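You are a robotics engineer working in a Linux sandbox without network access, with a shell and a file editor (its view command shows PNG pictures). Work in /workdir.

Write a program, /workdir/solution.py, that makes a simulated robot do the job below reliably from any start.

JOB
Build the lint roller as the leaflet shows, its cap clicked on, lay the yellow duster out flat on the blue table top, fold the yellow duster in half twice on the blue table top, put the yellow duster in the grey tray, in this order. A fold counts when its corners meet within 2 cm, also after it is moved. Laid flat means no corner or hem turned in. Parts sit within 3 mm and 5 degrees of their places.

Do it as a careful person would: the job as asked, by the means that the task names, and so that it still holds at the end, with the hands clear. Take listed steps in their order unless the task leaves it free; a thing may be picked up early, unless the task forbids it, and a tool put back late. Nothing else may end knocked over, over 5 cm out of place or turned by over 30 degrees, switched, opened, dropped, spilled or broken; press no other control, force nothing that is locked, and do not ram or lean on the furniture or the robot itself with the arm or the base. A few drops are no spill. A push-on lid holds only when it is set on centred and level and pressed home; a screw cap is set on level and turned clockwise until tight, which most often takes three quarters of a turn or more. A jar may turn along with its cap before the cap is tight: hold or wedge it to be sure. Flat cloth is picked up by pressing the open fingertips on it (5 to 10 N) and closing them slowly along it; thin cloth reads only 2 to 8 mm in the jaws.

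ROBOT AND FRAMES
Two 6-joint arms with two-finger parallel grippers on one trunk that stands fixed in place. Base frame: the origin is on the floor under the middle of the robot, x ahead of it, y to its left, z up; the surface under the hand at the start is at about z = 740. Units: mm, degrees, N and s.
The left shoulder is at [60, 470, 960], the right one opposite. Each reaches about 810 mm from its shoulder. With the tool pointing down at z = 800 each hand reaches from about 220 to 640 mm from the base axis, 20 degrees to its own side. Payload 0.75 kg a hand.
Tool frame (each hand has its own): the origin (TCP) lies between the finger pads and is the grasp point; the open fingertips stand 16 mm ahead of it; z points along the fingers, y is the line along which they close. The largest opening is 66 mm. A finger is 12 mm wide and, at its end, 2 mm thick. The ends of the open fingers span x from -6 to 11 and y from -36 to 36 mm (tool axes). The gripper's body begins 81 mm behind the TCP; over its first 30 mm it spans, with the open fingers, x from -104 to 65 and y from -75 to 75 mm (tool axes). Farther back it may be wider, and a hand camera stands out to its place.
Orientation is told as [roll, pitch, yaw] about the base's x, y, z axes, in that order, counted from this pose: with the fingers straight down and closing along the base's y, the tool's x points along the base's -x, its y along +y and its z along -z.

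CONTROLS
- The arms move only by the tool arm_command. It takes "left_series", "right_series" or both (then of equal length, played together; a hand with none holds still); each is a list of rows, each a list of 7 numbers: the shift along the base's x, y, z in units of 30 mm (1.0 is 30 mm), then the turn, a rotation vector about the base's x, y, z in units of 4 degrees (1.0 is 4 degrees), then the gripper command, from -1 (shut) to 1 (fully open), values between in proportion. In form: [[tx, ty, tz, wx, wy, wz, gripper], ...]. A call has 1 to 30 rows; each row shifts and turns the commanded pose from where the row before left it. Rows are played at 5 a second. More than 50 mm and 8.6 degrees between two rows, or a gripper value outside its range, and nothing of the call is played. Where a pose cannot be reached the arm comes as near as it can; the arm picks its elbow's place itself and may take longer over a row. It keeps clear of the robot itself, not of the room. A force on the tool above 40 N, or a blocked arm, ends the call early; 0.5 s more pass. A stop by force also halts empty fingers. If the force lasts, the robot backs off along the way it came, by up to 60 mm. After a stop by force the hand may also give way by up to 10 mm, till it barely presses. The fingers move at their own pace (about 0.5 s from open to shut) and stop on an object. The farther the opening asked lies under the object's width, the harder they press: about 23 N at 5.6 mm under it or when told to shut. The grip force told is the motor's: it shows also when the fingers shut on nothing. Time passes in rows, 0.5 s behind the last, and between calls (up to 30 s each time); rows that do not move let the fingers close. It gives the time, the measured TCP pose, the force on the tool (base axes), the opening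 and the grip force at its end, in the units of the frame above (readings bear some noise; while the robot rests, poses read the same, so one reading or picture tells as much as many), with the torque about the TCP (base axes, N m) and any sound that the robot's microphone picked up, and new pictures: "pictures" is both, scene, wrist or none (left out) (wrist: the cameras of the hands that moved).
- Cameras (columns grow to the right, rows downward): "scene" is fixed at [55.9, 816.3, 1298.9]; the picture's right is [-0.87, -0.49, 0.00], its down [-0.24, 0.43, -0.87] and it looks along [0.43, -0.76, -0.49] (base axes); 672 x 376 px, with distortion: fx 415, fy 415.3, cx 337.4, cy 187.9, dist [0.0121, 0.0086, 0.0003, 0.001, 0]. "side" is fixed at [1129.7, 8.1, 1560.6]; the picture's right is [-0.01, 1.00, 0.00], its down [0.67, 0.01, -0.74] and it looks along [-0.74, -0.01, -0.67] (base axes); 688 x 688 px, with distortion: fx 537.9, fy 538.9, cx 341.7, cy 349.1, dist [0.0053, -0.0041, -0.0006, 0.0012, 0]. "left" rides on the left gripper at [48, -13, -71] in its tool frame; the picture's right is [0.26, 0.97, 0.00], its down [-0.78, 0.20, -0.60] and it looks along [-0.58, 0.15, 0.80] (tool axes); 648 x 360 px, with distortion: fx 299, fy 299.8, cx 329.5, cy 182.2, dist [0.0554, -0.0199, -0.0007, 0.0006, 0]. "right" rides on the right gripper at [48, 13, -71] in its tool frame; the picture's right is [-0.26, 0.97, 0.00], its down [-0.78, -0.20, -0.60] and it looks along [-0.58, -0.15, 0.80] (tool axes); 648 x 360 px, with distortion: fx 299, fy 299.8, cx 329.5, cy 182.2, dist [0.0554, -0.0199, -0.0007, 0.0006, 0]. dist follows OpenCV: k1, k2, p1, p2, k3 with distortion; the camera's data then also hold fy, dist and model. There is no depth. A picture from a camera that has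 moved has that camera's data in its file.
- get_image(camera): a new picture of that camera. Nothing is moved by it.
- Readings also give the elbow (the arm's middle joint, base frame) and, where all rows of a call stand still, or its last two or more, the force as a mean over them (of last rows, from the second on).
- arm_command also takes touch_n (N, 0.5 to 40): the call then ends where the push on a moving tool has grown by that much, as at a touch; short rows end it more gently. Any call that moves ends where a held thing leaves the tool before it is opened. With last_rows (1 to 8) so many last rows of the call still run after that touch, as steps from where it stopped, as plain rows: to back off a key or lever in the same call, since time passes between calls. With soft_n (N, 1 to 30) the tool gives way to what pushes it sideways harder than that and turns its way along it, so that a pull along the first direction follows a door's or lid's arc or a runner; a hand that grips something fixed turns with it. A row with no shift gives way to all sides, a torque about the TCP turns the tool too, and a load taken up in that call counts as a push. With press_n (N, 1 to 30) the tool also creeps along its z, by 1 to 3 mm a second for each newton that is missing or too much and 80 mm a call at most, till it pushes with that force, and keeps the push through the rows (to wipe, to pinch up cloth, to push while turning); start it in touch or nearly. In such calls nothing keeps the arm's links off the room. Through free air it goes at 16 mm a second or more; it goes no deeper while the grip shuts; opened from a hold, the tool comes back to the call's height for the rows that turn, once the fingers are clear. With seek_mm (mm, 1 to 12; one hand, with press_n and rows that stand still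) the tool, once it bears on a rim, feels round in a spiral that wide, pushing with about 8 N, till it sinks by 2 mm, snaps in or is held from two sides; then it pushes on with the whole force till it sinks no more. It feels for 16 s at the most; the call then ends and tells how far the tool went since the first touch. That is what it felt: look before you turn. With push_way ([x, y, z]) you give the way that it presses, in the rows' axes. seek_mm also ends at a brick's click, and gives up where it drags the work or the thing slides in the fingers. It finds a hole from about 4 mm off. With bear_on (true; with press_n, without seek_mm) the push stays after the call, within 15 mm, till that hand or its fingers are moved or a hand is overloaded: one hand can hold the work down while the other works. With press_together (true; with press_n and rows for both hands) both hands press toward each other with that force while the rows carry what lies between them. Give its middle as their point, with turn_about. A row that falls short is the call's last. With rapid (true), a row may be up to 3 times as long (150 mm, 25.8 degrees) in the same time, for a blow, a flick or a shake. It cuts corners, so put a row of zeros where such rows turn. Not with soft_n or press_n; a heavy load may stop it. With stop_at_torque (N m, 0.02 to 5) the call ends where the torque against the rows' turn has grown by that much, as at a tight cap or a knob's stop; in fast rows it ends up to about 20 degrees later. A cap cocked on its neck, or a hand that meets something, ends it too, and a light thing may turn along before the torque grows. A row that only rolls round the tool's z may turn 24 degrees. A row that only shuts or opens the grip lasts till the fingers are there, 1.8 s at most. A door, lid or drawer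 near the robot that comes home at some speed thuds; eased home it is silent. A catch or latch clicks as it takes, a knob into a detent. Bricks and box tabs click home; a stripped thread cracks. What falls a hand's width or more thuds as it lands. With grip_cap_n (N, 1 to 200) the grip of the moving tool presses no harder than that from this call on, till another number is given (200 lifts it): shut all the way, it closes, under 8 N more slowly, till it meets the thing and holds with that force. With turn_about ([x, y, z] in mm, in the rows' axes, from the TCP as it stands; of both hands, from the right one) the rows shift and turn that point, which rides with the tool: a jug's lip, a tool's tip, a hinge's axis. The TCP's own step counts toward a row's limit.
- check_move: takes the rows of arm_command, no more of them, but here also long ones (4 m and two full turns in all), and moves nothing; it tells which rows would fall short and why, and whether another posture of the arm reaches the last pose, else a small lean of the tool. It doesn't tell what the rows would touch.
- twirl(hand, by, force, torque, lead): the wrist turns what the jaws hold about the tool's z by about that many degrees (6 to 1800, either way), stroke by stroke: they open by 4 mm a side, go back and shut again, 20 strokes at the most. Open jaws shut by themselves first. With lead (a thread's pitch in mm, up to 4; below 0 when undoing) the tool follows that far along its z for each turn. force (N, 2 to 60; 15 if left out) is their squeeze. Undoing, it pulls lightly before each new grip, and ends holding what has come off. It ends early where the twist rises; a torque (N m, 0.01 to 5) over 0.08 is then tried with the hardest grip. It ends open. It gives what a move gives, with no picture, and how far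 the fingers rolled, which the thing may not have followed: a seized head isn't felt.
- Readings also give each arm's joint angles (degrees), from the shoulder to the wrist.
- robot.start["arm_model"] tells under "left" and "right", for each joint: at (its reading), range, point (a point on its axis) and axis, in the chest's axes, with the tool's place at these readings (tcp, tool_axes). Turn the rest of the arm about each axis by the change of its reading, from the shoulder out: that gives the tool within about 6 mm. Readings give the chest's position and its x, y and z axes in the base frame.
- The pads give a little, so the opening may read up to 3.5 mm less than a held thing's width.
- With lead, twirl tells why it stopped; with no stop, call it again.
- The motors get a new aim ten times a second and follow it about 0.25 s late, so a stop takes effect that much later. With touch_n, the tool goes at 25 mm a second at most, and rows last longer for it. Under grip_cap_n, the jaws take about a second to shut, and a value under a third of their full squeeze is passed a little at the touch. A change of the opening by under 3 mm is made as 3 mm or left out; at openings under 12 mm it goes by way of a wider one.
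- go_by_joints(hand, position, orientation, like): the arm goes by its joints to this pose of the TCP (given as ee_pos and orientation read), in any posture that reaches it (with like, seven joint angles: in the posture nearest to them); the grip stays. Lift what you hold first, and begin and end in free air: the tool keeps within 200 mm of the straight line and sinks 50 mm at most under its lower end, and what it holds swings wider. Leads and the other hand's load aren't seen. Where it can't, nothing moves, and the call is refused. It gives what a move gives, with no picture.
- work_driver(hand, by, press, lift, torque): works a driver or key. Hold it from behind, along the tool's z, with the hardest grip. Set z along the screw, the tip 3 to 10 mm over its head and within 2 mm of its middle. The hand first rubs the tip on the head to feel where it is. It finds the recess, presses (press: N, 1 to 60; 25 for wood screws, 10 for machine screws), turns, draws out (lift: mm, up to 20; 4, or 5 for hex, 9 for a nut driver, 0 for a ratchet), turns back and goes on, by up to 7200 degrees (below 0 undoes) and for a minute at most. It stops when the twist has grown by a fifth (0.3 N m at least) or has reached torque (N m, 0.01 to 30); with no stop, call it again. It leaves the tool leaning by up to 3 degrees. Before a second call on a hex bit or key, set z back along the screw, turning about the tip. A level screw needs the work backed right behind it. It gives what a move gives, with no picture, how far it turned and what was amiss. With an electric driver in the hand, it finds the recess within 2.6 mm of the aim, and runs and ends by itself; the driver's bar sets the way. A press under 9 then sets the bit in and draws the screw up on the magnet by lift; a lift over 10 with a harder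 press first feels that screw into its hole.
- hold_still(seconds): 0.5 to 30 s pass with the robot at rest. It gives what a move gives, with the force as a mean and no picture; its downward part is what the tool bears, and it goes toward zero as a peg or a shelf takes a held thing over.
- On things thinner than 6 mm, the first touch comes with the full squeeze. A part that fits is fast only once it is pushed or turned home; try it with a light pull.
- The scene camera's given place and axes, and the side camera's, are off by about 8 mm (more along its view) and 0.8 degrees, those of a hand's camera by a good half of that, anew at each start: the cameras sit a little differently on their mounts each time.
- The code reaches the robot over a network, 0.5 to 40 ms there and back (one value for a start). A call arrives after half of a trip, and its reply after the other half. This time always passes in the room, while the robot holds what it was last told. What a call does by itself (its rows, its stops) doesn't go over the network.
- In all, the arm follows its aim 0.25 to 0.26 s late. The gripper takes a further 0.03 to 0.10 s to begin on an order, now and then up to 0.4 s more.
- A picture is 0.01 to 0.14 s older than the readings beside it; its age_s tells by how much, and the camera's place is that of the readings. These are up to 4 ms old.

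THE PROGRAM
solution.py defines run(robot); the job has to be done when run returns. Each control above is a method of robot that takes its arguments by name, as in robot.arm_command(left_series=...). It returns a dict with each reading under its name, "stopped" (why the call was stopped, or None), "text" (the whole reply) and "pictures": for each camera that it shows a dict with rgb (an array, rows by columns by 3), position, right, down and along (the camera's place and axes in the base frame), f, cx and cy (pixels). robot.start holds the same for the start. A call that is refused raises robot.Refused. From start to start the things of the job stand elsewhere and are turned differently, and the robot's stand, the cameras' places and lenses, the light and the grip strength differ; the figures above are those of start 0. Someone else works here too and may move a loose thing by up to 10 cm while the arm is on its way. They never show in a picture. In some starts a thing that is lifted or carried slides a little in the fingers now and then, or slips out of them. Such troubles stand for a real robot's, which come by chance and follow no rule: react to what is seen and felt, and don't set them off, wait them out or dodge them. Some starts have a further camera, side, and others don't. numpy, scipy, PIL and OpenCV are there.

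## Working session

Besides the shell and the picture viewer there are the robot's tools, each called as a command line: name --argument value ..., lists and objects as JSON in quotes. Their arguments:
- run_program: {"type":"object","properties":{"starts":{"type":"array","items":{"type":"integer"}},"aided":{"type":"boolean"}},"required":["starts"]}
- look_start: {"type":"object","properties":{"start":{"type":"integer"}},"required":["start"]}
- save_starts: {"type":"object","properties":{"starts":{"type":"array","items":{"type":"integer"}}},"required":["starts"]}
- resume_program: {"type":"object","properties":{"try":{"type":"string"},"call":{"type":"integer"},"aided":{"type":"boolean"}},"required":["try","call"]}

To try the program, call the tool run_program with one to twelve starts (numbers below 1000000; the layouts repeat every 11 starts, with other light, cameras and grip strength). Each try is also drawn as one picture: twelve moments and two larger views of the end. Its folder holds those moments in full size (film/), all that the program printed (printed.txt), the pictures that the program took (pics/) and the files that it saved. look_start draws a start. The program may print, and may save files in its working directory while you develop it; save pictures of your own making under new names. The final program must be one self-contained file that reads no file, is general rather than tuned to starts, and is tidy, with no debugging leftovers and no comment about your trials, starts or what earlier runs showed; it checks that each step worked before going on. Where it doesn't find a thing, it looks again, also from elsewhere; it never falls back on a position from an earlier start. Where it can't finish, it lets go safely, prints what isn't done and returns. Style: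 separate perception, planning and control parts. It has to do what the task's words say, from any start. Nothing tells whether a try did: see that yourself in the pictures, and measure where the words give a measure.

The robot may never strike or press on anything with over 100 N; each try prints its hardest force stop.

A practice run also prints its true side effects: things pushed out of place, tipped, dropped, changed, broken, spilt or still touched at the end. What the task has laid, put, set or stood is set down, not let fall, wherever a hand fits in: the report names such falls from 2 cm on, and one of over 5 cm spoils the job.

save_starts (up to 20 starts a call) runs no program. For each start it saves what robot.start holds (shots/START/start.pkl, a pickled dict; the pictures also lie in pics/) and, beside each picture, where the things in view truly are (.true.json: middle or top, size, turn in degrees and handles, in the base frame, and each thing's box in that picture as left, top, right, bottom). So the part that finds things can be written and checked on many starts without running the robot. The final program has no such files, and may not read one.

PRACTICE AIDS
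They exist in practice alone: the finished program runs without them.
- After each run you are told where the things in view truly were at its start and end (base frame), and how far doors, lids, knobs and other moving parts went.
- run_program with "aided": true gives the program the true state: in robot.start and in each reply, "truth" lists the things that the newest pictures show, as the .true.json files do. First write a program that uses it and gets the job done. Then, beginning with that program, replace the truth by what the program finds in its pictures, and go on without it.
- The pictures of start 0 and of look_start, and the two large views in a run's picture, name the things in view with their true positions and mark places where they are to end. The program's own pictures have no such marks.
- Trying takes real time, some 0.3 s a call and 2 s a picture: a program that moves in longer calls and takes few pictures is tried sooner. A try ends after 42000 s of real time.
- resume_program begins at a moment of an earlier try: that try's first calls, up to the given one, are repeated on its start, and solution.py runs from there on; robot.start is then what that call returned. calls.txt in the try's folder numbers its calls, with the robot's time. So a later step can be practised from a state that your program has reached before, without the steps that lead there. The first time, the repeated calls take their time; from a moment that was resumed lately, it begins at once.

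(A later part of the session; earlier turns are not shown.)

```bash
cd /workdir && cat src/e_planning.py
```

```text
# ======================================================================================
# Planning: room to move, routes and grasps
# ======================================================================================

def box_points(*spans, pitch=9.0):
    """Points on the faces of a box."""
    axes = [np.linspace(a, b, int(np.ceil((b - a) / pitch)) + 1) for a, b in spans]
    points = np.stack(np.meshgrid(*axes), -1).reshape(-1, 3)
    return points[np.any((points == points.min(0)) | (points == points.max(0)), 1)]


GRIPPER_POINTS = np.vstack([box_points(*spans) for spans in GRIPPER_BOXES])


def finger_points(opening):
    rings = [np.stack([block, (block + block[[2, 3, 0, 1, 6, 7, 4, 5]]) / 2]) for block in finger_blocks(opening)]
    return np.vstack([np.linspace(ring[:, :4], ring[:, 4:], 6).reshape(-1, 3) for ring in rings])


def housing_points(arm):
    """The gripper without its fingers, in the tool frame."""
    return np.vstack([GRIPPER_POINTS, box_points((43, 66), (-11, 11), (-95, -73)) + [0, 13 * arm.side, 0]])


def body_points(body):
    return body.pose.to_world([at_height(radius * toward(angle), z)
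                               for radius, bottom, top, _ in SHAPES[body.name].prisms
                               for z in np.linspace(bottom, top, int((top - bottom) / 10) + 2)
                               for angle in range(0, 360, 20)])


def distance_to(body, points):
    local = body.pose.to_local(points)
    from_axis, distances = norm(local[:, :2]), []
    for radius, bottom, top, _ in SHAPES[body.name].prisms:
        gaps = np.column_stack([from_axis - radius, np.maximum(bottom - local[:, 2], local[:, 2] - top)])
        distances.append(norm(np.maximum(gaps, 0)) + np.minimum(gaps.max(1), 0))
    return np.min(distances, 0)


class Scene:
    """What is known to stand on the table, and where the arms are."""

    def __init__(self):
        self.bodies = {}
        self.leaflet = self.tray = self.front = None
        self.arms = {}

    def blocks(self):
        """The corners of convex blocks round the standing parts and the leaflet."""
        blocks = [body_points(body) for body in self.bodies.values()]
        if self.leaflet is not None:
            depth, width, height = LEAFLET_SIZE
            blocks.append(self.leaflet.to_world(np.vstack([
                np.linspace([x, -width / 2, z], [x, width / 2, z], 12) for x, z in ((0, 0), (depth, 0), (depth, height))])))
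        return blocks

    def distance(self, points, skip=()):
        """How far each point is from the nearest obstacle other than the table."""
        x, _, z = points.T
        distances = [np.maximum.reduce([x - 177, z - 835, 780 - z])]
        distances += [distance_to(body, points) for name, body in self.bodies.items() if name not in skip]
        if self.leaflet is not None:
            x, y, z = self.leaflet.to_local(points).T
            cos, sin = toward(LEAFLET_LEAN)
            distances.append(np.maximum.reduce([z * sin - x * cos, x - LEAFLET_SIZE[0],
                                                np.abs(y) - LEAFLET_SIZE[1] / 2, z - LEAFLET_SIZE[2]]))
        if self.tray is not None and "tray" not in skip:
            x, y, z = self.tray.to_local(points).T
            distances.append(np.maximum(np.maximum(np.abs(x), np.abs(y)) - TRAY_SIZE / 2, z))
        return np.min(distances, 0)

    def in_tray(self, points, margin):
        """Whether all points lie within the tray's outline, and by a margin."""
        local = self.tray.to_local([at_height(point, TRAY_RIM) for point in points])
        return np.abs(local).max() < TRAY_SIZE / 2 - margin

    def room(self, arm, pose, points, skip=()):
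        """The least room around the arm at a pose; points are the hand's, in the tool frame."""
        elbow, wrist, _ = arm.links(arm.joints(pose))
        points, forearm = pose.to_world(points), np.linspace(elbow, wrist, 12)
        rooms = [self.distance(points, skip).min(), points[:, 2].min() - TABLE_Z + 20,
                 self.distance(forearm, skip).min() - 40]
        for hand, capsules in self.arms.items():
            for a, b, radius in capsules if hand != arm.hand else ():
                rooms += [distance_to_segment(points[::4], a, b).min() - radius,
                          distance_to_segment(forearm, a, b).min() - radius - 45]
        return min(rooms)


def hand_points(arm, opening, held=None):
    """Points all over the hand and the body that it holds, in the tool frame."""
    return np.vstack([housing_points(arm), finger_points(opening)] + ([body_points(held)] if held else []))


def straight(start, goal, pace=38.0, turn=6.2):
    """The poses along the straight way to a goal, one for each row."""
    step = start.step_to(goal)
    count = int(np.ceil(max(norm(step[:3]) / pace, norm(step[3:]) / turn, 1e-3)))
    return [between(start, goal, share) for share in np.arange(1, count + 1) / count]


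def by_joints(arm, start, goal, pace=40.0):
    """The poses along an even turn of all joints to a goal, one for each row."""
    first, last = arm.joints(start), arm.joints(goal)
    fine = [arm.pose(q) for q in np.linspace(first, last, 9)]
    steps = np.array([a.step_to(b) for a, b in zip(fine, fine[1:])])
    count = int(np.ceil(8 * max(norm(steps[:, :3]).max() / pace, norm(steps[:, 3:]).max() / 6.2, 1e-3)))
    return [arm.pose(q) for q in np.linspace(first, last, count + 1)[1:]]


def raised(arm, pose, z):
    """A pose straight above the given one, at the height z or as near to it as the arm gets."""
    for height in np.arange(z, pose.p[2], -15.0):
        higher = Pose(at_height(pose.p, height), pose.R)
        if arm.leeway(higher) > 0:
            return higher
    return pose


def plan_route(scene, arm, start, goal, points, pace=40.0):
    """The lowest way between two poses that keeps clear of things, or else the clearest one."""
    wanted = min(30, *(scene.room(arm, pose, points) - 3 for pose in (start, goal)))
    best = -np.inf, None
    for z in (0, 860, 920, 980, 1030, 1080, 1130):
        first, last = raised(arm, start, z), raised(arm, goal, z)
        middle = by_joints(arm, first, last, pace)
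        path = (straight(start, first, pace) if first is not start else []) + middle
        path += straight(last, goal, pace) if last is not goal else []
        checked = [start] + path
        checked += [between(a, b, 0.5) for a, b in zip(checked, path)]
        room = min(scene.room(arm, pose, points) for pose in checked)
        room = min(room - wanted, *(scene.room(arm, pose, points) - 25 for pose in middle[2:-2]), np.inf)
        if room >= 0:
            return path
        best = max(best, (room, path), key=lambda pair: pair[0])
    return best[1]


# How a part is held: the tool's point that its axis runs through, that point's height on the
# part, the part's width there, the most that the fingers may press, and the leans to choose from.
Hold = namedtuple("Hold", "point height width squeeze leans")
HOLDS = {
    "ring": Hold((4, 0, 11), 7.5, 32.0, 200, (36, 42, 48)),
    "drum": Hold((2, 0, 4), 36.0, 35.5, 200, (30, 36, 44, 24)),
    "roll": Hold((2, 0, 4), 36.0, 47.0, 6, (33, 38, 45)),
    "cap": Hold((4, 0, 11), 12.0, 21.0, 200, (28, 36, 44, 20)),
    "cover": Hold((2, 0, 6), 40.0, 54.4, 12, (38, 44, 50)),
}
# The heights on the stand at which a part's foot clears everything, meets its guide and is seated,
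# what guides it, and the tilt at which a sleeve is hooked over that guide.
Seat = namedtuple("Seat", "clear entry home guide tilt")
SEATS = {
    "ring": Seat(213.4, 213.4, 101.2, "handle", 0),
    "drum": Seat(213.4, 213.4, 113.2, "handle", 0),
    "roll": Seat(213.4, 201.2, 101.2, "drum", 12),
    "cap": Seat(213.4, 213.4, 201.8, "handle", 0),
    "cover": Seat(220.0, 204.5, 101.2, "roll", 0),
}
BACK_OFF = 75.0
HOVER = 25.0


def holding(body, azimuth, lean):
    """The tool's pose that holds an upright part."""
    hold, axes = HOLDS[body.name], tool_axes(azimuth, lean)
    return Pose(body.pose.p + hold.height * UP - axes @ hold.point, axes)


def carrying(held, place, azimuth):
    """The tool's pose that brings a held body to a place, with the fingers toward the azimuth."""
    axes = TOOL_DOWN @ turn_between(held.pose.R[:, 2], -UP)
    axes = turn_between(UP, place.R[:, 2]) @ rot([0, 0, azimuth + 90 - heading(axes[:, 1])]) @ axes
    return Pose(place.p - axes @ held.pose.p, axes)


def backed_off(pose, by=BACK_OFF):
    return pose.shifted(-by * pose.R[:, 2])


def on_stand(scene, height):
    return scene.bodies["stand"].pose.nudged([0, 0, height, 0, 0, 0])


def rate(scene, arm, poses, touched):
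    """How well a row of poses suits the open hand, apart from the things it works on; below zero it doesn't."""
    leeway = min(arm.leeway(pose) for pose in poses)
    if leeway < 0:
        return leeway - 100
    points = hand_points(arm, OPEN)
    room = min(scene.room(arm, pose, points, touched) for pose in poses) - 4
    if room < 0:
        return room
    return 18 + min(room, 16) + 0.3 * min(leeway, 15) - 0.1 * abs(arm.joints(poses[0])[5])


def plan_placing(scene, arm, held):
    """The rating of the best azimuth at which to lower a held part onto the stand, and that azimuth."""
    seat, options = SEATS[held.name], []
    built = ("stand", *PARTS[:PARTS.index(held.name)])
    for azimuth in range(-70, 31, 10):
        first, last = (carrying(held, on_stand(scene, height), azimuth) for height in (seat.clear + HOVER, seat.home))
        rating = rate(scene, arm, [last, backed_off(last), between(first, last, 0.5), first], built)
        options.append((rating - 0.1 * abs(azimuth + 15) * (rating > 0), azimuth))
    return max(options)


def plan_watching(scene, arm, azimuth):
    """A pose from which the other hand's camera sees across a hand that works at the stand toward the azimuth."""
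    options, points = [], hand_points(arm, OPEN)
    for across, distance, lean in product(azimuth + np.arange(60, 121, 10), range(170, 330, 30), (45, 35)):
        place = scene.bodies["stand"].pose.p[:2] - distance * toward(across)
        pose = Pose(at_height(place, 980 + 0.02 * distance * (45 - lean)), tool_axes(across, lean))
        lack = min(arm.leeway(pose) - 4, 0) + min(scene.room(arm, pose, points) - 30, 0)
        options.append((10 * lack - abs(across - azimuth - 90) - 0.3 * distance, pose))
    return max(options, key=lambda option: option[0])[1]


def plan_grasp(scene, arm, body):
    """The rating of the best pose in which to take a standing part to the stand, and that pose."""
    options, leans = [], HOLDS[body.name].leans
    for lean in leans:
        placing, _ = plan_placing(scene, arm, Body(body.name, holding(body, 0, lean).inverse() @ body.pose))
        for azimuth in np.arange(-136, 137, 8) + arm.outward(body.pose.p):
            grasp = holding(body, azimuth, lean)
            poses = [grasp, backed_off(grasp, BACK_OFF / 2), backed_off(grasp), grasp.shifted(70 * UP),
                     grasp.shifted(140 * UP)]
            rating = rate(scene, arm, poses, [body.name]) + 5 * min(placing, 0)
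            options.append((rating - 0.3 * abs(lean - leans[0]) * (rating > 0), grasp))
    return max(options, key=lambda option: option[0])


# ======================================================================================
# Planning: looking at, pinching and leading the duster
# ======================================================================================

# The fingers hide most of a hand camera's picture; its clear band lies this far ahead of the tool's z.
BAND = 17
PINCH_OPENING = 44.0
LEANS = (0, 6, -6, 12, -12, 18, -18, 24, -24, 28, 32, 36, 40, 45)
SIDES = {"left": 1, "right": -1}


def plan_gaze(scene, arm, target, distance, azimuth):
    """A pose whose camera has a point of the table in its clear band, from as straight above as it can."""
    options, points = [], hand_points(arm, OPEN)
    for slant, turn in product(range(0, 61, 5), (0, -25, 25, -50, 50)):
        axes = tool_axes(azimuth + turn, slant - BAND)
        camera = at_height(target, TABLE_Z) - distance * tool_axes(azimuth + turn, slant)[:, 2]
        options.append((slant + 0.6 * abs(turn), Pose(camera - axes @ arm.mount.p, axes)))
    for _, pose in sorted(options, key=lambda option: option[0]):
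        if arm.at_ease(pose) and arm.leeway(pose) > 3 and scene.room(arm, pose, points) > 25:
            return pose
    return None


def suits(scene, arm, pose):
    """Whether the hand can come down to a pose on the table with its fingers open for a pinch."""
    skip = ["tray"] if scene.in_tray([pose.to_world(TIPS)], 50) else []
    poses = pose, pose.shifted(40 * UP)
    return (all(arm.at_ease(pose) and arm.leeway(pose) > 3 for pose in poses)
            and all(scene.room(arm, pose, hand_points(arm, PINCH_OPENING), skip) > 6 for pose in poses))


def plan_stance(scene, arm, place, azimuth, leans=LEANS):
    """The tool's pose with the first of the leans at which both fingertips can stand at a place, or None."""
    poses = (tips_at(at_height(place, TABLE_Z), tool_axes(azimuth, lean)) for lean in leans)
    return next((pose for pose in poses if suits(scene, arm, pose)), None)


def lean_of(pose):
    return np.degrees(np.arccos(np.clip(-pose.R[2, 2], -1, 1)))


def plan_pinch(scene, arm, silhouette, tip, azimuths):
    """The tool's pose that pinches the cloth as near to a tip of it as there is room for, or None.

    Both fingertips are to stand on the cloth; where it is narrow, they may stand astride of it.
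    """
    offsets = np.moveaxis(np.mgrid[-70:71:2.0, -70:71:2.0], 0, -1).reshape(-1, 2)
    costs = []
    for azimuth in azimuths:
        feet = np.array([x * toward(azimuth) + y * (PINCH_OPENING / 2 + 1) * toward(azimuth + 90)
                         for y in (0, -1, 1) for x in (-4, 4)])
        depths = silhouette.inside(tip + offsets[:, None] + feet)
        margin, astride = depths.min(1), np.where(depths[:, :2].min(1) > 5, 50, np.inf)
        costs.append(norm(offsets) + np.where(margin < 2, astride, 4 * np.maximum(6 - margin, 0)))
    turns = np.abs(np.subtract.outer(azimuths, azimuths))
    costs = np.array(costs) + 0.03 * np.abs(azimuths - np.mean(azimuths))[:, None]
    best_cost, best = np.inf, None
    for _ in range(150):
        turn, spot = np.unravel_index(costs.argmin(), costs.shape)
        if costs[turn, spot] >= best_cost:
            break
        pose = plan_stance(scene, arm, tip + offsets[spot], azimuths[turn])
        if pose is not None and costs[turn, spot] + 0.25 * lean_of(pose) < best_cost:
            best_cost, best = costs[turn, spot] + 0.25 * lean_of(pose), pose
        costs[np.ix_(turns[turn] < 15, norm(offsets - offsets[spot]) < 5)] = np.inf
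    return best


def within_reach(arm, point, axes):
    """The tool's pose with its tips at a point, tipped outward from the axes no more than the reach asks."""
    side = at_height(toward(arm.outward(point) - 90), 0)
    low, high = 0.0, 85 - lean_of(Pose(point, axes))
    if arm.at_ease(tips_at(point, axes)):
        return tips_at(point, axes)
    for _ in range(9):
        tilt = (low + high) / 2
        low, high = (low, tilt) if arm.at_ease(tips_at(point, rot(tilt * side) @ axes)) else (tilt, high)
    return tips_at(point, rot(high * side) @ axes)


def given_room(scene, arm, stop, way):
    """A stop of the shut fingers, moved along a way by as little as keeps the hand clear of the things on the table."""
    scene, points = copy(scene), hand_points(arm, 4)
    scene.arms = {}
    return max((stop.shifted(by * way) for by in range(0, 61, 10)),
               key=lambda moved: min(scene.room(arm, within_reach(arm, *moved), points), 18) - 0.05 * norm(moved.p - stop.p))


def plan_lead(arms, starts, stops, pace):
    """Paths on which the hands' tips go in step from stop to stop; a stop is a pose of the tips."""
    fine = {hand: [starts[hand]] for hand in stops}
    lasts = {hand: Pose(starts[hand].to_world(TIPS), starts[hand].R) for hand in stops}
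    for goals in zip(*stops.values()):
        goals = dict(zip(stops, goals))
        count = max(len(straight(lasts[hand], goals[hand], 4, 1)) for hand in stops)
        for hand, share in product(stops, np.arange(1, count + 1) / count):
            fine[hand].append(within_reach(arms[hand], *between(lasts[hand], goals[hand], share)))
        lasts = goals
    steps = np.array([[a.step_to(b) for a, b in zip(path, path[1:])] for path in fine.values()])
    rows = np.r_[0, np.cumsum(np.maximum(norm(steps[..., :3]) / pace, norm(steps[..., 3:]) / 5.5).max(0))]
    picked = np.interp(np.linspace(0, rows[-1], int(rows[-1]) + 2)[1:], rows, np.arange(len(rows)))
    return {hand: [between(path[int(k)], path[int(np.ceil(k))], k % 1) for k in picked] for hand, path in fine.items()}


# The free square of the table: the x of its near side and the y of its middle.
Ground = namedtuple("Ground", "near middle")


def plan_ground(scene):
    """The square beside the tray that leaves the most room to the tray and to the other things."""
    near, first = max(scene.front + 20, 226), scene.tray.p[1] + (TRAY_SIZE + CLOTH_SIZE) / 2
    square = box_points((near, near + CLOTH_SIZE), (-CLOTH_SIZE / 2, CLOTH_SIZE / 2), (CLOTH_Z, CLOTH_Z))

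    def crowding(gap):
        others = scene.distance(square + [0, first + gap, 0], ["tray"]).min()
        return (40 - gap) ** 2 + (40 - np.clip(others, 0, 40)) ** 2

    return Ground(near, first + min(range(12, 39, 2), key=crowding))


class Line(namedtuple("Line", "centre angle span")):
    """A level line between the hands: its middle, its heading from the right hand to the left, and its length."""

    def end(self, hand):
        return self.centre + SIDES[hand] * self.span / 2 * toward(self.angle)

    def inward(self, hand):
        return self.angle + 90 * (1 + SIDES[hand])

    def azimuth(self, hand):
        """On a long line both hands face to the right, so that they can turn far; on a short one they stand back to back."""
        return self.inward(hand) - 180 if self.span < CLOTH_SIZE / 2 else self.inward("left")

    def leans(self):
        """Pairs of leans for the left and the right hand that keep them apart, the best first."""
        if self.span < CLOTH_SIZE / 2:
            return [(-12 - more, -12 + more) for more in (0, 4, -4, 8, -8, 12, -12, 16, 20)]
        return sorted(product(LEANS, repeat=2), key=norm)

    def stops(self, way, steps):
        """For both hands, a stop for each step: a shift along the way and a height over the table."""
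        return {hand: [Pose(at_height(self.end(hand) + shift * way, TABLE_Z + height), tool_axes(self.azimuth(hand), lean))
                       for shift, height in steps] for hand, lean in zip(HANDS, self.leans()[0])}


def leans_apart(span):
    """The leans that keep two hands apart that face each other over a span."""
    return [lean for lean in LEANS if toward(lean) @ [115, -112] < span / 2 - 32] or LEANS[-1:]


def line_through(ends):
    left, right = (ends[hand][:2] for hand in HANDS)
    return Line((left + right) / 2, heading(left - right), norm(left - right))


def swing(start, goal, height):
    """The stops on which the hands go level from one line to another, keeping their distance."""
    lines = [Line(*(a + share * (b - a) for a, b in zip(start, goal))) for share in np.linspace(0, 1, 9)[1:]]
    return {hand: [line.stops(toward(0), [(0, height)])[hand][0] for line in lines] for hand in HANDS}


def ramp(length):
    """The steps along which a duster that hangs from its fold is laid down.

    On the nearly level stretch its hems trail on the table, which turns back any corner that got tucked under.
    """
    return [(-length - 5, 200), (-length, 180), (-0.75 * length, 148), (-63 - 0.2 * length, 138), (0, 25)]


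# How far the middle of the folded duster then lies behind the hands.
FOLD_TRAIL = CLOTH_SIZE / 4 - PINCH_OPENING / 2
# The folded duster is carried by a flap of this width along its last fold.
FLAP = 30.0


def ease_of(scene, arms, stops):
    """How well both hands get through their stops: the least of their room and leeway, and their arms' distance."""
    worst = np.inf
    for places in zip(*stops.values()):
        poses = {hand: within_reach(arms[hand], *place) for hand, place in zip(stops, places)}
        scene.arms = {hand: arms[hand].capsules(pose) for hand, pose in poses.items()}
        for (hand, pose), place in zip(poses.items(), places):
            arm, tipped = arms[hand], norm(rotvec(pose.R @ place.R.T))
            worst = min(worst, scene.room(arm, pose, hand_points(arm, 10)[::3]) - 8, 2 * arm.leeway(pose) - 6, 60 - tipped)
    return worst


def plan_laying(scene, arms, span, width, angles, then):
    """How to lay down a duster of a width that hangs from a fold between the hands.

    Gives the fold's last place, the way to it and the ramp's steps; then tells whether the next step can follow.
    """
    scene, ground, options = copy(scene), plan_ground(scene), []
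    for angle, length, x, y in product(angles, (260, 230, 200), range(70, 260, 10), range(-120, 121, 12)):
        way, centre = toward(angle + 90), np.array([ground.near + x, ground.middle + y])
        line = Line(centre + FOLD_TRAIL * way, angle, span)
        cloth = centre + np.array([a * way + b * width / 2 * toward(angle)
                                   for a in (66 - length, -90, 0, 90) for b in np.linspace(-1, 1, 7)])
        gap = min(scene.distance(np.insert(cloth, 2, CLOTH_Z, 1)).min(), cloth[:, 0].min() - scene.front + 15)
        strain = sum(max(norm(line.end(hand) - back * way - arms[hand].shoulder[:2]) - reach, 0) ** 2
                     for hand in HANDS for back, reach in ((0, 600), (length, 660)))
        if gap > 10:
            options.append((strain / 400 + max(30 - gap, 0) ** 2 / 8 + 0.4 * (260 - length) + 0.3 * abs(angle - angles[0])
                            + 0.03 * norm(centre - [ground.near + 110, -40]), line, way, ramp(length)))
    best, tried = (-np.inf, None), []
    for _, line, way, steps in sorted(options, key=lambda option: option[0]):
        scene.arms = {}
        if not any(norm(line.centre - old) < 8 for old in tried) and then(scene, line, way):
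            ease = ease_of(scene, arms, line.stops(way, steps[1:]))
            best = max(best, (ease, (line, way, steps)), key=lambda pair: pair[0])
            tried.append(line.centre)
        if best[0] > 0 or len(tried) > 60:
            break
    LAST[0]=max(best[0],-999) #D
    return best[1]


def plan_crease(scene, arms, line):
    """The poses in which both hands can pinch the ends of a line, or None."""
    scene = copy(scene)
    scene.arms = {}

    @cache
    def stance(hand, lean):
        return plan_stance(scene, arms[hand], line.end(hand), line.azimuth(hand), [lean])

    return next(({hand: stance(hand, lean) for hand, lean in zip(HANDS, leans)} for leans in line.leans()
                 if all(map(stance, HANDS, leans))), None)


def middle_line(centre, side, margins):
    """The line between the hands that pinch a duster along a side, which points to the left hand, within its edges."""
    return line_through({hand: centre + SIDES[hand] * (side / 2 - margins[hand] * unit(side)) for hand in HANDS})


def plan_scoop(scene, arm, fold, inward):
    """The tool's pose with one fingertip on the folded duster and the other, lower, outside its fold; or None."""
    azimuth = heading(inward) - 90
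    pose = tips_at(at_height(fold + (FLAP - PINCH_OPENING / 2) * inward, TABLE_Z),
                   rot(7 * at_height(toward(azimuth), 0)) @ tool_axes(azimuth, 0))
    return pose if suits(scene, arm, pose) else None


def plan_trailing(arm, place, way, steps):
    """One hand's stops for steps along a way to a place; the fingers trail as much as the reach asks."""
    azimuth, stops = heading(way) + 90, []
    for shift, height in steps:
        point = at_height(place + shift * way, TABLE_Z + height)
        choices = [rot(tilt * at_height(toward(azimuth), 0)) @ tool_axes(azimuth, 0) for tilt in range(0, 46, 3)]
        stops.append(Pose(point, next((axes for axes in choices if arm.at_ease(tips_at(point, axes))), choices[-1])))
    return stops
```

```bash
cd /workdir && cat src/i_duster.py
```

```text
# ======================================================================================
# The job: handling the duster
# ======================================================================================

PRESS = {"press_n": 8, "push_way": [0.0, 0.0, -1.0]}
FIRM_PRESS = {**PRESS, "press_n": 14}
# While they press, the fingertips creep away from the shoulder by about this much for each newton.
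CREEP = 0.55
# What the jaws read on a pleat lies below this for one layer of cloth, and above it for two.
ONE_LAYER = 3.1


def stop(x, y, z, azimuth=0.0, lean=0.0):
    return Pose(np.array([x, y, z], float), tool_axes(azimuth, lean))


def gaze(rig, hand, targets, distance, azimuth):
    """Views of those points of the table that the hand can look at."""
    views = []
    for target in targets:
        pose = plan_gaze(rig.scene, rig.arms[hand], target, distance, azimuth)
        if pose is None: note('no gaze',hand,target) #D
        if pose is not None:
            rig.travel(hand, pose, opening=OPEN)
            views.append(rig.look(hand))
            views[-1].mask(rig.scene.blocks())
    return views


def look_over(rig, hand, targets, azimuth, z=CLOTH_Z):
    """The duster's silhouette, from views of the targets or else of the whole table."""
    views = gaze(rig, hand, targets, 400, azimuth)
    cloth = Silhouette(views, *CLOTH_AREA, 2.0, z)
    if cloth.area < 3000:
        views += gaze(rig, hand, [(x, -SIDES[hand] * y) for y in (0, 350) for x in (260, 400, 540)], 400, azimuth)
        cloth = Silhouette(views, *CLOTH_AREA, 2.0, z)
    show(cloth,'over') #D
    if cloth.area < 3000:
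        raise Setback("the duster isn't in sight")
    return cloth


def holds_cloth(rig, hand):
    return rig.openings[hand] == SHUT and rig.width(hand) > 0.8


def check_hold(rig, hands=HANDS):
    if not all(holds_cloth(rig, hand) for hand in hands):
        note('LOST',[rig.width(h) for h in hands]) #D
        raise Setback("the duster has slipped out of the fingers")


def line_between(rig):
    return line_through({hand: rig.tips(hand) for hand in HANDS})


def creep(rig, hand, press):
    """How far a press on the table drives a hand's fingertips away from its shoulder."""
    return at_height(CREEP * press["press_n"] * toward(rig.arms[hand].outward(rig.tips(hand))), 0)


def touch_down(rig, poses, rise=8):
    """Bring the open fingertips from just above down on the cloth; from the given rise on, they feel their way.

    Returns the places over which they began to feel.
    """
    poses = {hand: pose.shifted(rise * UP - creep(rig, hand, PRESS) / 2) for hand, pose in poses.items()}
    for more in (16, 4):
        rig.move_all({hand: pose.shifted(more * UP) for hand, pose in poses.items()}, 8, rest=0)
    for hand, pose in poses.items():
        rig.settle(hand, pose, 1.5, 3)
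    places = {hand: rig.tips(hand) for hand in poses}
    rig.grip(poses, PINCH_OPENING, 8 + rise // 4, grip_cap_n=200, **PRESS)
    return places


def rolled(pose, by):
    """A pose turned about the level line that runs between its fingertips."""
    return tips_at(pose.to_world(TIPS), rot(by * unit(np.cross(pose.R[:, 1], UP))) @ pose.R)


def level(rig, places):
    """Press firmly at given places, and roll the hands until both their fingertips bear.

    A fingertip that only touches moves just the top layer.
    """
    rig.play({hand: [rig.pose(hand).shifted(creep(rig, hand, PRESS) - creep(rig, hand, FIRM_PRESS))] for hand in places},
             4, **FIRM_PRESS)
    steps = dict.fromkeys(places, 0.0)
    log={h:[] for h in places} #D
    for _ in range(10):
        paths = {}
        for hand, place in places.items():
            torque, last = rig.torque(hand) @ unit(np.cross(rig.pose(hand).R[:, 1], UP)), steps[hand]
            miss, roll = at_height(place - rig.tips(hand), 0), 0.0
            log[hand].append(f'{np.degrees(np.arcsin(rig.pose(hand).R[2,1])):.1f}:{torque*100:.0f}:{norm(miss):.0f}') #D
            if abs(torque) > (0.14 if abs(last) != 0.2 else 0.25):
                roll = steps[hand] = np.sign(torque) * (max(abs(last) / 2, 0.2) if last * torque < 0 else abs(last) or 0.8)
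            if roll or norm(miss) > 3:
                paths[hand] = [rolled(rig.pose(hand), roll).shifted(0.7 * miss * (norm(miss) > 2))]
        if not paths:
            break
        rig.play(dict.fromkeys(places, []) | paths, 2, **FIRM_PRESS)
    for h,l in log.items(): note('level',h,' '.join(l)) #D


def gather(rig, hands, shift=(0, 0), press=PRESS):
    """Close the pressing fingertips along the cloth while the hands shift, and take the press off them."""
    shares = np.linspace(0, 1, 13)[1:]
    paths = {hand: [rig.pose(hand).shifted(share * at_height(shift, 0)) for share in shares] for hand in hands}
    stopped = rig.play(paths, 0, SHUT, gradually=True, **press)
    rig.grip(hands, SHUT, 4 if stopped else 2)
    note('  gathered',[rig.width(h) for h in hands],[rig.tips(h) for h in hands]) #D
    rig.move_all({hand: rig.pose(hand).shifted(22 * UP + (not stopped) * creep(rig, hand, press)) for hand in hands},
                 7, rest=0)


def pinch(rig, hand, pose):
    """Pinch up a pleat of cloth. Returns whether the fingers hold it."""
    rig.travel(hand, pose.shifted(45 * UP), opening=PINCH_OPENING)
    touch_down(rig, {hand: pose})
    a=rig.pose(hand); f=rig.force(hand)[2] #D
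    gather(rig, [hand])
    note('pinch',hand,pose.to_world(TIPS)[:2],'az',round(wrap(heading(pose.R[:,1])-90)),'lean',round(lean_of(pose)),a.p-pose.p,'F',f,'w',rig.width(hand)) #D
    return holds_cloth(rig, hand)


def take_tip(rig, hand, tip, way, azimuths=None):
    """Look closely at a tip of the duster that points a given way, and pinch it."""
    arm = rig.arms[hand]
    outward = arm.outward(tip)
    for attempt in range(3):
        targets = [tip - 20 * way + ahead * toward(outward) for ahead in (-35, 35)]
        near = Silhouette(gaze(rig, hand, targets, 240, outward), tip - 120, tip + 120, 1.0)
        rim = near.rim[near.sure & (norm(near.rim - tip) < 60)]
        if not len(rim):
            show(near,'nothing') #D
            break
        tip = rim[(rim @ way).argmax()]
        pose = plan_pinch(rig.scene, arm, near, tip - 10 * attempt * way,
                          outward + np.arange(-110, 111, 10) if azimuths is None else azimuths)
        show(near,'near',[tip]+([] if pose is None else [pose.to_world(TIPS+[0,y,0])[:2] for y in (-23,23)])) #D
        if pose is None:
            break
        if pinch(rig, hand, pose):
            return
    note('take_tip failed',hand) #D
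    raise Setback("a tip of the duster can't be pinched")


def release(rig, hands, opening=PINCH_OPENING):
    """Open the fingers slowly and draw them off the cloth."""
    rig.grip(hands, opening, 1 + int(opening / 6.5), gradually=True)
    rig.move_all({hand: backed_off(rig.pose(hand), 80) for hand in hands}, 12)


def bring_to_height(rig, hands, height):
    rig.lead({hand: [Pose(at_height(rig.tips(hand), TABLE_Z + height), rig.pose(hand).R)] for hand in hands}, 15)


def clear_hands(rig):
    """Set down what the hands still hold of the duster, and take them out of the way."""
    holding_hands = [hand for hand in HANDS if holds_cloth(rig, hand)]
    if holding_hands:
        bring_to_height(rig, holding_hands, 45)
        release(rig, holding_hands)
    park(rig, sorted(HANDS, key=lambda hand: -rig.tips(hand)[2]))


def tauten(rig, most):
    """Move the hands apart until the cloth pulls at them. Returns the span at which it is just straight."""
    pulls = []
    while line_between(rig).span < most:
        along = at_height(toward(line_between(rig).angle), 0)
        rig.play({hand: [rig.pose(hand).shifted(4 * side * along)] for hand, side in SIDES.items()}, 0)
        check_hold(rig)
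        pulls.append((rig.force("right") - rig.force("left")) @ along / 2)
        if len(pulls) > 2 and pulls[-1] > min(pulls[1:]) + 3 or len(pulls) > 60:
            break
    note('  pulls',round(line_between(rig).span),np.array(pulls[-12:])) #D
    return line_between(rig).span - 6


# ======================================================================================
# The job: spreading the duster
# ======================================================================================

class Spreading:
    """Brings the duster from a heap to lie flat.

    The tail of a cloth that was hung up and then drawn out along the table is one of its corners,
    and the hem across from one that is held straight hangs free. So each grip leads to a better one.
    """

    def __init__(self, rig):
        self.rig = rig
        self.near, self.middle = plan_ground(rig.scene)
        self.by_hem = False

    def both(self, *places):
        """Lead both hands through places: how far from the near side, at which height, how far apart."""
        def stop_for(side, x, z, span):
            turn, lean = (90, leans_apart(span)[0]) if self.by_hem else (25, 0)
            return stop(self.near + x, self.middle + side * span / 2, TABLE_Z + z, -side * turn, lean)

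        places = np.vstack([places[:1]] + [np.linspace(a, b, 4)[1:] for a, b in zip(places, places[1:])])
        stops = {hand: [stop_for(side, *place) for place in places] for hand, side in SIDES.items()}
        stops["left"] = [given_room(self.rig.scene, self.rig.arms["left"], place, np.array([0, -1, 0]))
                         for place in stops["left"]]
        self.rig.lead(stops)
        check_hold(self.rig)

    def hang_up(self):
        """Lift the duster clear of the table and straighten it between the hands. Returns their span."""
        rig, span = self.rig, np.clip(line_between(self.rig).span - 15, 210, 290 if self.by_hem else 230)
        bring_to_height(rig, HANDS, 140)
        self.both((150, 280, span), (150, 390, span))
        span=tauten(rig, 375); duster(rig,tag=f'taut {span:.0f}'); return span #D
        return tauten(rig, 375)

    def look(self, *aheads):
        return look_over(self.rig, "right", [(self.near + ahead, self.middle - 20) for ahead in aheads], 15)

    def take_heap(self):
        """Take the duster by the right hand at the first of its tips that can be pinched."""
        for turn in (0, 60, -60, 130, -130):
            heap = self.look(70, 210, 350)
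            way = toward(self.rig.arms["right"].outward(heap.centre()) + 180 + turn)
            try:
                return take_tip(self.rig, "right", heap.tip(way), way)
            except Setback:
                continue
        raise Setback("the duster can't be picked up")

    def draw_out(self):
        """Draw the duster out to the right by the right hand, and give its tail to the left hand."""
        rig, x, y = self.rig, self.near + 110, max(self.middle, -90)
        bring_to_height(rig, ["right"], 210)
        rig.lead({"right": [stop(x, y, 1130, 50), stop(x, y + 90, 1240, 55)]}, 35, rest=4)
        duster(rig,tag='hang') #D
        rig.lead({"right": [stop(x, y + 150, 1205, 55), stop(x, y + 60, 1060, 50), stop(x, y - 100, 920, 45),
                            stop(x, y - 270, 830, 45)]})
        duster(rig,tag='drawn') #D
        check_hold(rig, ["right"])
        strip = look_over(rig, "left", [(x, y + 160), (x, y + 20)], -80)
        hold = rig.tips("right")[:2]
        tail = strip.rim[norm(strip.rim - hold).argmax()]
        take_tip(rig, "left", tail, unit(tail - hold))

    def take_tail(self, span):
        """Draw the duster out toward the robot and give its tail to the right hand."""
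        slack = np.clip(span - 60, 220, 280)
        self.both((350, 375, span), (320, 290, span), (195, 135, span), (90, 60, slack), (34, 18, slack))
        duster(self.rig,tag='toward') #D
        release(self.rig, ["right"])
        take_tip(self.rig, "right", self.look(170, 310).tip(toward(-10)), toward(-10))
        self.by_hem = False

    def lay_free_hem(self, span):
        """Lay the lower part of the duster out on the near side, and let go of it."""
        self.both((-5, 355, span), (10, 335, span), (110, 295, span), (190, 262, span), (290, 165, span),
                  (280, 100, 250), (260, 22, 250))
        duster(self.rig,tag='away') #D
        release(self.rig, HANDS)
        park(self.rig, ["left"])

    def take_hem(self, cloth):
        """Take the duster's two near corners."""
        tips = {hand: cloth.tip(toward(180 - 45 * side)) for hand, side in SIDES.items()}
        line = line_through(tips)
        note('hem',*tips.values(),round(line.span)) #D
        if line.span < 200:
            raise Setback("the duster's hem doesn't lie open")
        for hand in HANDS[::-1]:
            take_tip(self.rig, hand, tips[hand], toward(line.angle + 90 - 45 * SIDES[hand]),
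                     line.inward(hand) + (np.arange(-30, 31, 10) if line.span < 300 else np.zeros(1)))
        self.by_hem = True

    def lay_flat(self, span):
        """Lay the duster out toward the robot, and smooth the pleats out of the corners that were held."""
        rig = self.rig
        self.both((400, 345, span), (392, 322, span), (340, 285, span), (215, 140, span), (120, 58, span), (56, 14, span))
        duster(rig,tag='laid') #D
        rig.grip(HANDS, SHUT, 8, **PRESS)
        rig.move_all({hand: rig.pose(hand).shifted([-PINCH_OPENING / 2 - 2, 0, 0]) for hand in HANDS}, 2.5,
                     rest=0, opening=PINCH_OPENING + 4, gradually=True, **PRESS)
        rig.move_all({hand: rig.pose(hand).shifted(80 * UP) for hand in HANDS}, 10)
        park(rig, ["left"])

    def is_flat(self, cloth):
        corners = cloth.corners()
        cut, stray = rim_faults(cloth, corners)
        duster(self.rig,tag=f'FLAT? sides {sides_of(corners)} cut {cut:.1f} stray {stray:.1f} area {cloth.area/350**2:.3f}') #D
        return np.abs(sides_of(corners) - CLOTH_SIZE - 3).max() < 13 and cut < 12 and stray < 9

    def run(self):
        """Returns the middle of the flat duster."""
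        self.take_heap()
        self.draw_out()
        self.take_tail(self.hang_up())
        fresh = False
        for _ in range(9):
            span = self.hang_up()
            budget() #D
            if span > 355:
                self.take_tail(span)
                fresh = False
            elif fresh and span > 312 and max(map(self.rig.width, HANDS)) < ONE_LAYER + 0.6:
                self.lay_flat(span)
                cloth = self.look(40, 175, 310)
                if self.is_flat(cloth):
                    return cloth.centre()
                self.take_hem(cloth)
                fresh = False
            else:
                self.lay_free_hem(span)
                self.take_hem(self.look(80, 210))
                fresh = True
        raise Setback("the duster doesn't come to lie flat")
```

```bash
cd /workdir && cat src/j_folding.py; cat dev/hooks.py dev/cl.py
```

```text
# ======================================================================================
# The job: folding the duster and putting it away
# ======================================================================================

# A fold: the duster's length along the crease, how far within its edges the hands pinch,
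# how much longer the leading half is taken, and the headings at which the crease may be laid.
Fold = namedtuple("Fold", "width margins lead angles")
FIRST_FOLD = Fold(CLOTH_SIZE, {"left": 12, "right": 12}, -4, (180, 172, 165, 158, 188, 195))
SECOND_FOLD = Fold(CLOTH_SIZE / 2, {"left": 32, "right": 38}, 0, (90, 80, 100))
# One fingertip is set down ahead of the other by a roll of this much.
ROLL = 6
# Each hand draws the cloth taut by this much.
STRETCH = 2


def look_at_rectangle(rig, centre, size, z=CLOTH_Z):
    """The corners of the duster, which has to lie near a place as a rectangle of a given length and width."""
    aheads = (-130, 0, 130) if size[0] > 200 else (-70, 70)
    cloth = look_over(rig, "right", [centre + [ahead, 0] for ahead in aheads], 15, z)
    corners = cloth.corners()
    errors = np.sort(sides_of(corners))[::-1] - np.repeat(size, 2)
    c=duster(rig,tag=f'RECT {size} sides {sides_of(corners)} faults {np.array(rim_faults(cloth,corners))}'); note('GAPS',np.sort(norm(c[:,None]-c[None])[np.triu_indices(4,1)])) #D
    if errors.max() > 22 or errors.min() < -18:
        raise Setback("the duster doesn't lie as it should")
    return corners


def hover_over(rig, line, margins):
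    """Look from just above at both ends of the duster's middle line. Returns the line as seen there, or None."""
    poses, ends = plan_crease(rig.scene, rig.arms, line), {}
    if poses is None:
        raise Setback("there is no room to pinch the duster's middle")
    for hand in HANDS:
        rig.travel(hand, backed_off(poses[hand], 42), opening=PINCH_OPENING)
        view, azimuth = rig.look(hand), line.inward(hand)
        edge = find_edge(view, line.end(hand), azimuth)
        middle = find_middle(view, line.end(hand), azimuth)
        note('hover',hand,edge,middle,'%.3f'%LAST[0]) #D
        if edge is None:
            return None
        ends[hand] = line.end(hand) + (edge + margins[hand]) * toward(azimuth) + (middle or 0) * toward(azimuth + 90)
    return line_through(ends)


def pinch_middle(rig, line, fold):
    """Pinch up the middle line at both its ends, with the cloth taut between them.

    The crease comes to lie halfway between the fingertips. So one of them is set down first,
    and the opening is chosen to put the other as far from the red line on its other side.
    """
    lead = fold.lead / 2 * toward(line.angle + 90)
    poses = plan_crease(rig.scene, rig.arms, line._replace(centre=line.centre - lead))
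    if poses is None:
        raise Setback("there is no room to pinch the duster's middle")
    places, paths = touch_down(rig, {hand: rolled(pose, ROLL) for hand, pose in poses.items()}, 10), {}
    for hand in HANDS:
        inward, across = line.inward(hand), toward(line.azimuth(hand) + 90)
        middle = find_middle(rig.look(hand, **PRESS), rig.tips(hand)[:2], inward)
        error = 0.0 if middle is None else np.clip((middle * toward(inward + 90) - lead) @ across, -8, 8)
        note('  open',hand,middle,'error %.1f'%error,'%.3f'%LAST[0],places[hand]-poses[hand].to_world(TIPS),rig.pose(hand).p-poses[hand].p,'lean %.0f'%lean_of(poses[hand])) #D
        places[hand] += at_height(error * across - STRETCH * toward(inward), 0)
        shifted = rig.pose(hand).shifted(at_height(places[hand] - rig.tips(hand), 0))
        paths[hand] = rig.width(hand) + 2 * error, [shifted] * 3 + [rolled(shifted, -ROLL * share) for share in (0.4, 0.8, 1)]
    rig.openings.update({hand: opening for hand, (opening, _) in paths.items()})
    rig.play({hand: path for hand, (_, path) in paths.items()}, 0, **PRESS)
    level(rig, places)
    for hand in HANDS: note('  level',hand,find_middle(rig.look(hand, **FIRM_PRESS), rig.tips(hand)[:2], line.inward(hand)),rig.width(hand),rig.tips(hand)) #D
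    duster(rig,tag='pressed') #D
    gather(rig, HANDS, press=FIRM_PRESS)
    note('  shut',[rig.width(h) for h in HANDS],[rig.tips(h) for h in HANDS]) #D
    [rig.look(h) for h in HANDS]; duster(rig,tag='shut') #D
    check_hold(rig)


def fold_once(rig, fold, centre, along, then):
    """Lift the duster by its middle line, so that its halves hang together, and lay it down folded.

    Returns the middle of the folded duster and the way in which its fold faces.
    """
    for _ in range(3):
        corners = look_at_rectangle(rig, centre, (CLOTH_SIZE, fold.width))
        line = hover_over(rig, middle_line(corners.mean(0), side_along(corners, along), fold.margins), fold.margins)
        if line is not None:
            break
        park(rig)
    else:
        raise Setback("the duster's edges don't show")
    laying = plan_laying(rig.scene, rig.arms, line.span, fold.width, fold.angles, then)
    note('crease',line.centre,round(line.angle),round(line.span),laying and (laying[0].centre,laying[0].angle,laying[2][1][0]),round(LAST[0])) #D
    if laying is None:
        raise Setback("there is no room to fold the duster")
    laid, way, steps = laying
    pinch_middle(rig, line, fold)
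    line = line_between(rig)._replace(span=line.span - 2)
    line, (back, height) = line._replace(angle=laid.angle + wrap(line.angle - laid.angle)), steps[0]
    rig.lead(line.stops(way, [(0, 60), (0, height)]), 15)
    check_hold(rig)
    duster(rig,tag=f'lifted {[rig.width(h) for h in HANDS]}') #D
    rig.lead(swing(line, laid._replace(centre=laid.centre + back * way), height), 20, rest=3)
    duster(rig,tag='turned') #D
    rig.lead(laid.stops(way, steps[1:]), 15)
    duster(rig,tag='folded') #D
    check_hold(rig)
    release(rig, HANDS, 20)
    park(rig)
    return laid.centre - FOLD_TRAIL * way, way


def scoop(rig, centre, way):
    """Hang the folded duster from the right hand by its last fold, which faces a given way."""
    for _ in range(4):
        corners = look_at_rectangle(rig, centre, (CLOTH_SIZE / 2,) * 2, CLOTH_Z + 6)
        ends = corners[np.argsort(corners @ way)[2:]]
        inward = max((toward(heading(ends[1] - ends[0]) + turn) for turn in (90, -90)), key=lambda v: -v @ way)
        pose = plan_scoop(rig.scene, rig.arms["right"], ends.mean(0), inward)
        if pose is None:
            break
        rig.travel("right", pose.shifted(50 * UP), opening=PINCH_OPENING)
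        rig.look('right') #D
        touch_down(rig, {"right": pose}, 16)
        rig.look('right',**PRESS); a=rig.tips('right') #D
        gather(rig, ["right"], PINCH_OPENING / 2 * inward)
        place = rig.tips("right")[:2]
        rig.look('right') #D
        rig.shift("right", 20 * UP, pace=8)
        rig.look('right'); note('scoop',ends.mean(0),a,place,'w',rig.width('right')) #D
        if 2.5 < rig.width("right") < 6.5:
            azimuth = heading(inward) - 90
            rig.lead({"right": [stop(*(place + by * inward), z, azimuth) for by, z in ((25, 830), (90, 945))]}, 20)
            check_hold(rig, ["right"])
            return
        release(rig, ["right"], 20)
    raise Setback("the folded duster can't be picked up")


def lay_packet(rig, place, way, steps):
    """Lay the hanging, folded duster down along steps that end with the fingertips at a place."""
    stops = plan_trailing(rig.arms["right"], place, way, steps)
    rig.lead({"right": stops[:1]}, 20, rest=2)
    duster(rig,tag='hangs') #D
    rig.lead({"right": stops[1:]}, 15)
    check_hold(rig, ["right"])
    release(rig, ["right"], 20)
    return place - (CLOTH_SIZE / 4 - FLAP) * way


def fold_twice(rig, centre):
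    """Returns the middle of the folded duster and the way in which its last fold faces."""
    def can_fold(scene, line, way):
        return all(plan_crease(scene, rig.arms, middle_line(line.centre - FOLD_TRAIL * way + miss, -SECOND_FOLD.width * way,
                                                            SECOND_FOLD.margins)) for miss in product((-9, 9), repeat=2))

    def can_scoop(scene, line, way):
        return all(plan_scoop(scene, rig.arms["right"], line.centre + by * way, -way) for by in (0, 35))

    centre, way = fold_once(rig, FIRST_FOLD, centre, toward(90), can_fold)
    checkpoint(rig,'fold1'); note(centre,way) #D
    centre, way = fold_once(rig, SECOND_FOLD, centre, -way, can_scoop)
    checkpoint(rig,'fold2'); note(centre,way) #D
    # Laying crimps the lowest layer; hung up by its fold once more, the duster falls even.
    scoop(rig, centre, way)
    place = np.array([plan_ground(rig.scene).near + 115, rig.scene.tray.p[1] + TRAY_SIZE / 2 + 85])
    return lay_packet(rig, place, toward(-90), ramp(260)), toward(-90)


def put_in_tray(rig, centre, way):
    """Draw the folded duster over the tray's wall, which holds its hems back until its fold is down."""
    locate_tray(rig)
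    checkpoint(rig,'relaid'); note(centre,way) #D
    scoop(rig, centre, way)
    tray = rig.scene.tray
    way = -tray.R[:2, 1]
    place = tray.p[:2] + (CLOTH_SIZE / 4 - FLAP + 17) * way
    lay_packet(rig, place, way, [(-290, 205), (-265, 175), (-145, 120), (-25, 60), (0, 28)])
    corners = look_at_rectangle(rig, tray.p[:2], (CLOTH_SIZE / 2,) * 2, TRAY_FLOOR + 8)
    note('INTRAY',corners-tray.p[:2]) #D
    if not rig.scene.in_tray(corners, 0):
        raise Setback("the duster doesn't lie within the tray")


# ======================================================================================
# The job as a whole
# ======================================================================================

STEPS = ("build the lint roller", "lay the duster out flat", "fold the duster twice", "put the duster in the tray")


def do_job(rig):
    """Does the job, and yields from time to time how many of its steps stand done."""
    survey(rig)
    checkpoint(rig,'survey') #D
    build_roller(rig)
    for _ in range(8):
        yield 1
        try:
            budget() #D
            locate_tray(rig)
            centre = Spreading(rig).run()
            checkpoint(rig,'flat'); note(centre) #D
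            yield 2
            packet = fold_twice(rig, centre)
            yield 3
            put_in_tray(rig, *packet)
            yield 4
            return
        except Setback as setback:
            print(f"Spreading the duster anew: {setback}.")
            clear_hands(rig)
    raise Failure("the duster keeps going astray")


def run(robot):
    rig, done = Rig(robot), 0
    try:
        for done in do_job(rig):
            continue
    except (Failure, Setback, robot.Refused) as reason:
        print(f"Giving up: {reason}. Not done: {'; '.join(STEPS[done:])}.")
    if rig.held[BUILDER] is not None:
        let_go(rig)
    clear_hands(rig)


# ---------------- development hooks (never in the final file) ----------------
import sys, pickle, time, traceback, os
np.set_printoptions(suppress=True, linewidth=200, precision=1)
NAMES={'lint roller handle':'stand','bearing ring':'ring','roller drum':'drum','fresh lint roll':'roll','roller end cap':'cap','roller cover':'cover','yellow duster':'duster','grey tray':'tray','leaflet':'leaflet'}
class Spy:
    def __init__(s, robot):
        s.r=robot; s.start=robot.start; s.Refused=robot.Refused; s.log=[]; s.truth={}; s.n=0; s.t0=time.time(); s.keep('start',{},robot.start)
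    def keep(s,name,kw,r):
        d={k:v for k,v in r.items() if k!='text'}; d['call']=name; d['n']=s.n; d['kw']=kw
        f=sys._getframe(2); tags=[]
        while f and f.f_code.co_name!='run': tags.append(f.f_code.co_name); f=f.f_back
        d['tag']='/'.join(tags[::-1])
        if RIG[0] is not None: d['arms']={h:(a.offsets.copy(),tuple(a.mount)) for h,a in RIG[0].arms.items()}
        if d.get('pictures'): d['pictures']={c:{**p,'rgb':cv2.imencode('.jpg',np.asarray(p['rgb']),[1,95,cv2.IMWRITE_JPEG_SAMPLING_FACTOR,cv2.IMWRITE_JPEG_SAMPLING_FACTOR_444])[1]} for c,p in d['pictures'].items()}
        s.log.append(d)
        for t in r.get('truth',[]):
            if t['name'] in NAMES: s.truth[NAMES[t['name']]]=t
        if r.get('stopped') or r.get('heard'): print(f'  [{s.n}] {d["tag"]} stop:',r.get('stopped'),'| sound:',r.get('heard'))
    def __getattr__(s,name):
        def call(**kw):
            r=getattr(s.r,name)(**kw); s.n+=1; s.keep(name,kw,r); return r
        return call
RIG=[None]; SPY=[None]
def note(*a): print(f'[{SPY[0].n}] t={RIG[0].reply["time_s"]:.0f} rt={time.time()-SPY[0].t0:.0f}',*a)
def plain(x):
    if isinstance(x,Body): return ('B',x.name,tuple(x.pose))
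    if isinstance(x,Pose): return ('P',tuple(x))
    return x
def unplain(x):
    if isinstance(x,tuple) and isinstance(x[0],str): return Body(x[1],Pose(*x[2])) if x[0]=='B' else Pose(*x[1])
    return x
def checkpoint(rig,name):
    st=dict(n=SPY[0].n,arms={h:(a.offsets,tuple(a.mount)) for h,a in rig.arms.items()},openings=dict(rig.openings),held={h:plain(b) for h,b in rig.held.items()},
            bodies={n:plain(b) for n,b in rig.scene.bodies.items()},leaflet=plain(rig.scene.leaflet),tray=plain(rig.scene.tray),front=rig.scene.front)
    pickle.dump(st,open(f'ck_{name}.pkl','wb')); note('checkpoint',name)
def restore(rig,path):
    st=pickle.load(open(path,'rb'))
    for h,(o,m) in st['arms'].items(): rig.arms[h].offsets=o; rig.arms[h].mount=Pose(*m)
    rig.openings=st['openings']; rig.held={h:unplain(b) for h,b in st['held'].items()}
    rig.scene.bodies={n:unplain(b) for n,b in st['bodies'].items()}; rig.scene.leaflet=unplain(st['leaflet']); rig.scene.tray=unplain(st['tray'])
    SPY[0].n=st['n']; rig.scene.front=st.get('front') or rig.scene.bodies['stand'].pose.p[0]-280
def run(robot):
    sys.stdout=open('out.txt','w',buffering=1)
    spy=SPY[0]=Spy(robot); rig=RIG[0]=Rig(spy)
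    try: main(rig,spy)
    except Exception: traceback.print_exc(file=sys.stdout)
    pickle.dump(spy.log,open('log.pkl','wb'))


def duster(rig,cam='side',tag=''):
    rig.robot.get_image(camera='side' if 'side' in rig.robot.start['pictures'] else 'scene'); t=SPY[0].truth.get('duster')
    if t is None: note(tag); return np.zeros((4,3))
    note(tag,[[int(x) for x in c] for c in t['own_corners']],'open',t['lies_open'],'top',t['top_z'],{k:v for k,v in t.items() if k not in('name','centre','corners','top_z','own_corners','lies_open')} or '')
    return np.array(t['own_corners'])
def START(): return int(os.getcwd().split('start')[-1])
def show(sil,tag,marks=(),corners=True):
    im=np.zeros((*sil.mask.shape,3),np.float32); w=np.zeros(sil.mask.shape,np.float32)
    for v in sil.views:
        px=v.project(sil.grid); ray=unit(sil.grid-v.camera.p); k=v.sample(v.free.astype(np.float32),px)*ray[...,2]**2
        better=k>w; im[better]=v.sample(v.smooth,px)[better]; w=np.maximum(w,k)
    s=2 if sil.pitch>=1 else 1
    im=cv2.resize((255*(im/255)**0.8).astype(np.uint8),None,fx=s,fy=s,interpolation=cv2.INTER_CUBIC); f=lambda p:tuple(int(round(u)) for u in ((np.asarray(p)[:2]-sil.low)/sil.pitch+.5)[::-1]*s)
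    for p,k in zip(sil.rim[::3],sil.sure[::3]): im[f(p)[::-1][0]%im.shape[0],f(p)[::-1][1]%im.shape[1]]=(0,0,255) if k else (255,0,255)
    for p in marks: cv2.circle(im,f(p),3,(255,0,0),-1)
    if corners and 'duster' in SPY[0].truth:
        for p in SPY[0].truth['duster']['own_corners']: cv2.circle(im,f(p),5,(0,255,0),1)
    if sil.pitch>1.5 and sil.area>0:
        c=f(sil.centre()); im=cv2.getRectSubPix(im,(520,520),c)
    cv2.imwrite(f'sil_{SPY[0].n:03d}_{tag}.png',im[::-1,::-1,::-1])
def RUN(): return int(os.getcwd().split('/')[-1].split('_')[0])
def own(rig):
    rig.robot.get_image(camera='side'); return np.array(SPY[0].truth['duster']['own_corners'])[:,:2]
LIMIT=4200
def budget():
    if time.time()-SPY[0].t0>LIMIT: raise Failure('dev time limit')
def gaps(rig,tag):
    c=duster(rig,tag=tag); note('GAPS',np.sort(norm(c[:,None,:2]-c[None,:,:2])[np.triu_indices(4,1)]).round(),'rel',(c-c.mean(0)).round().astype(int).tolist()); return c
```

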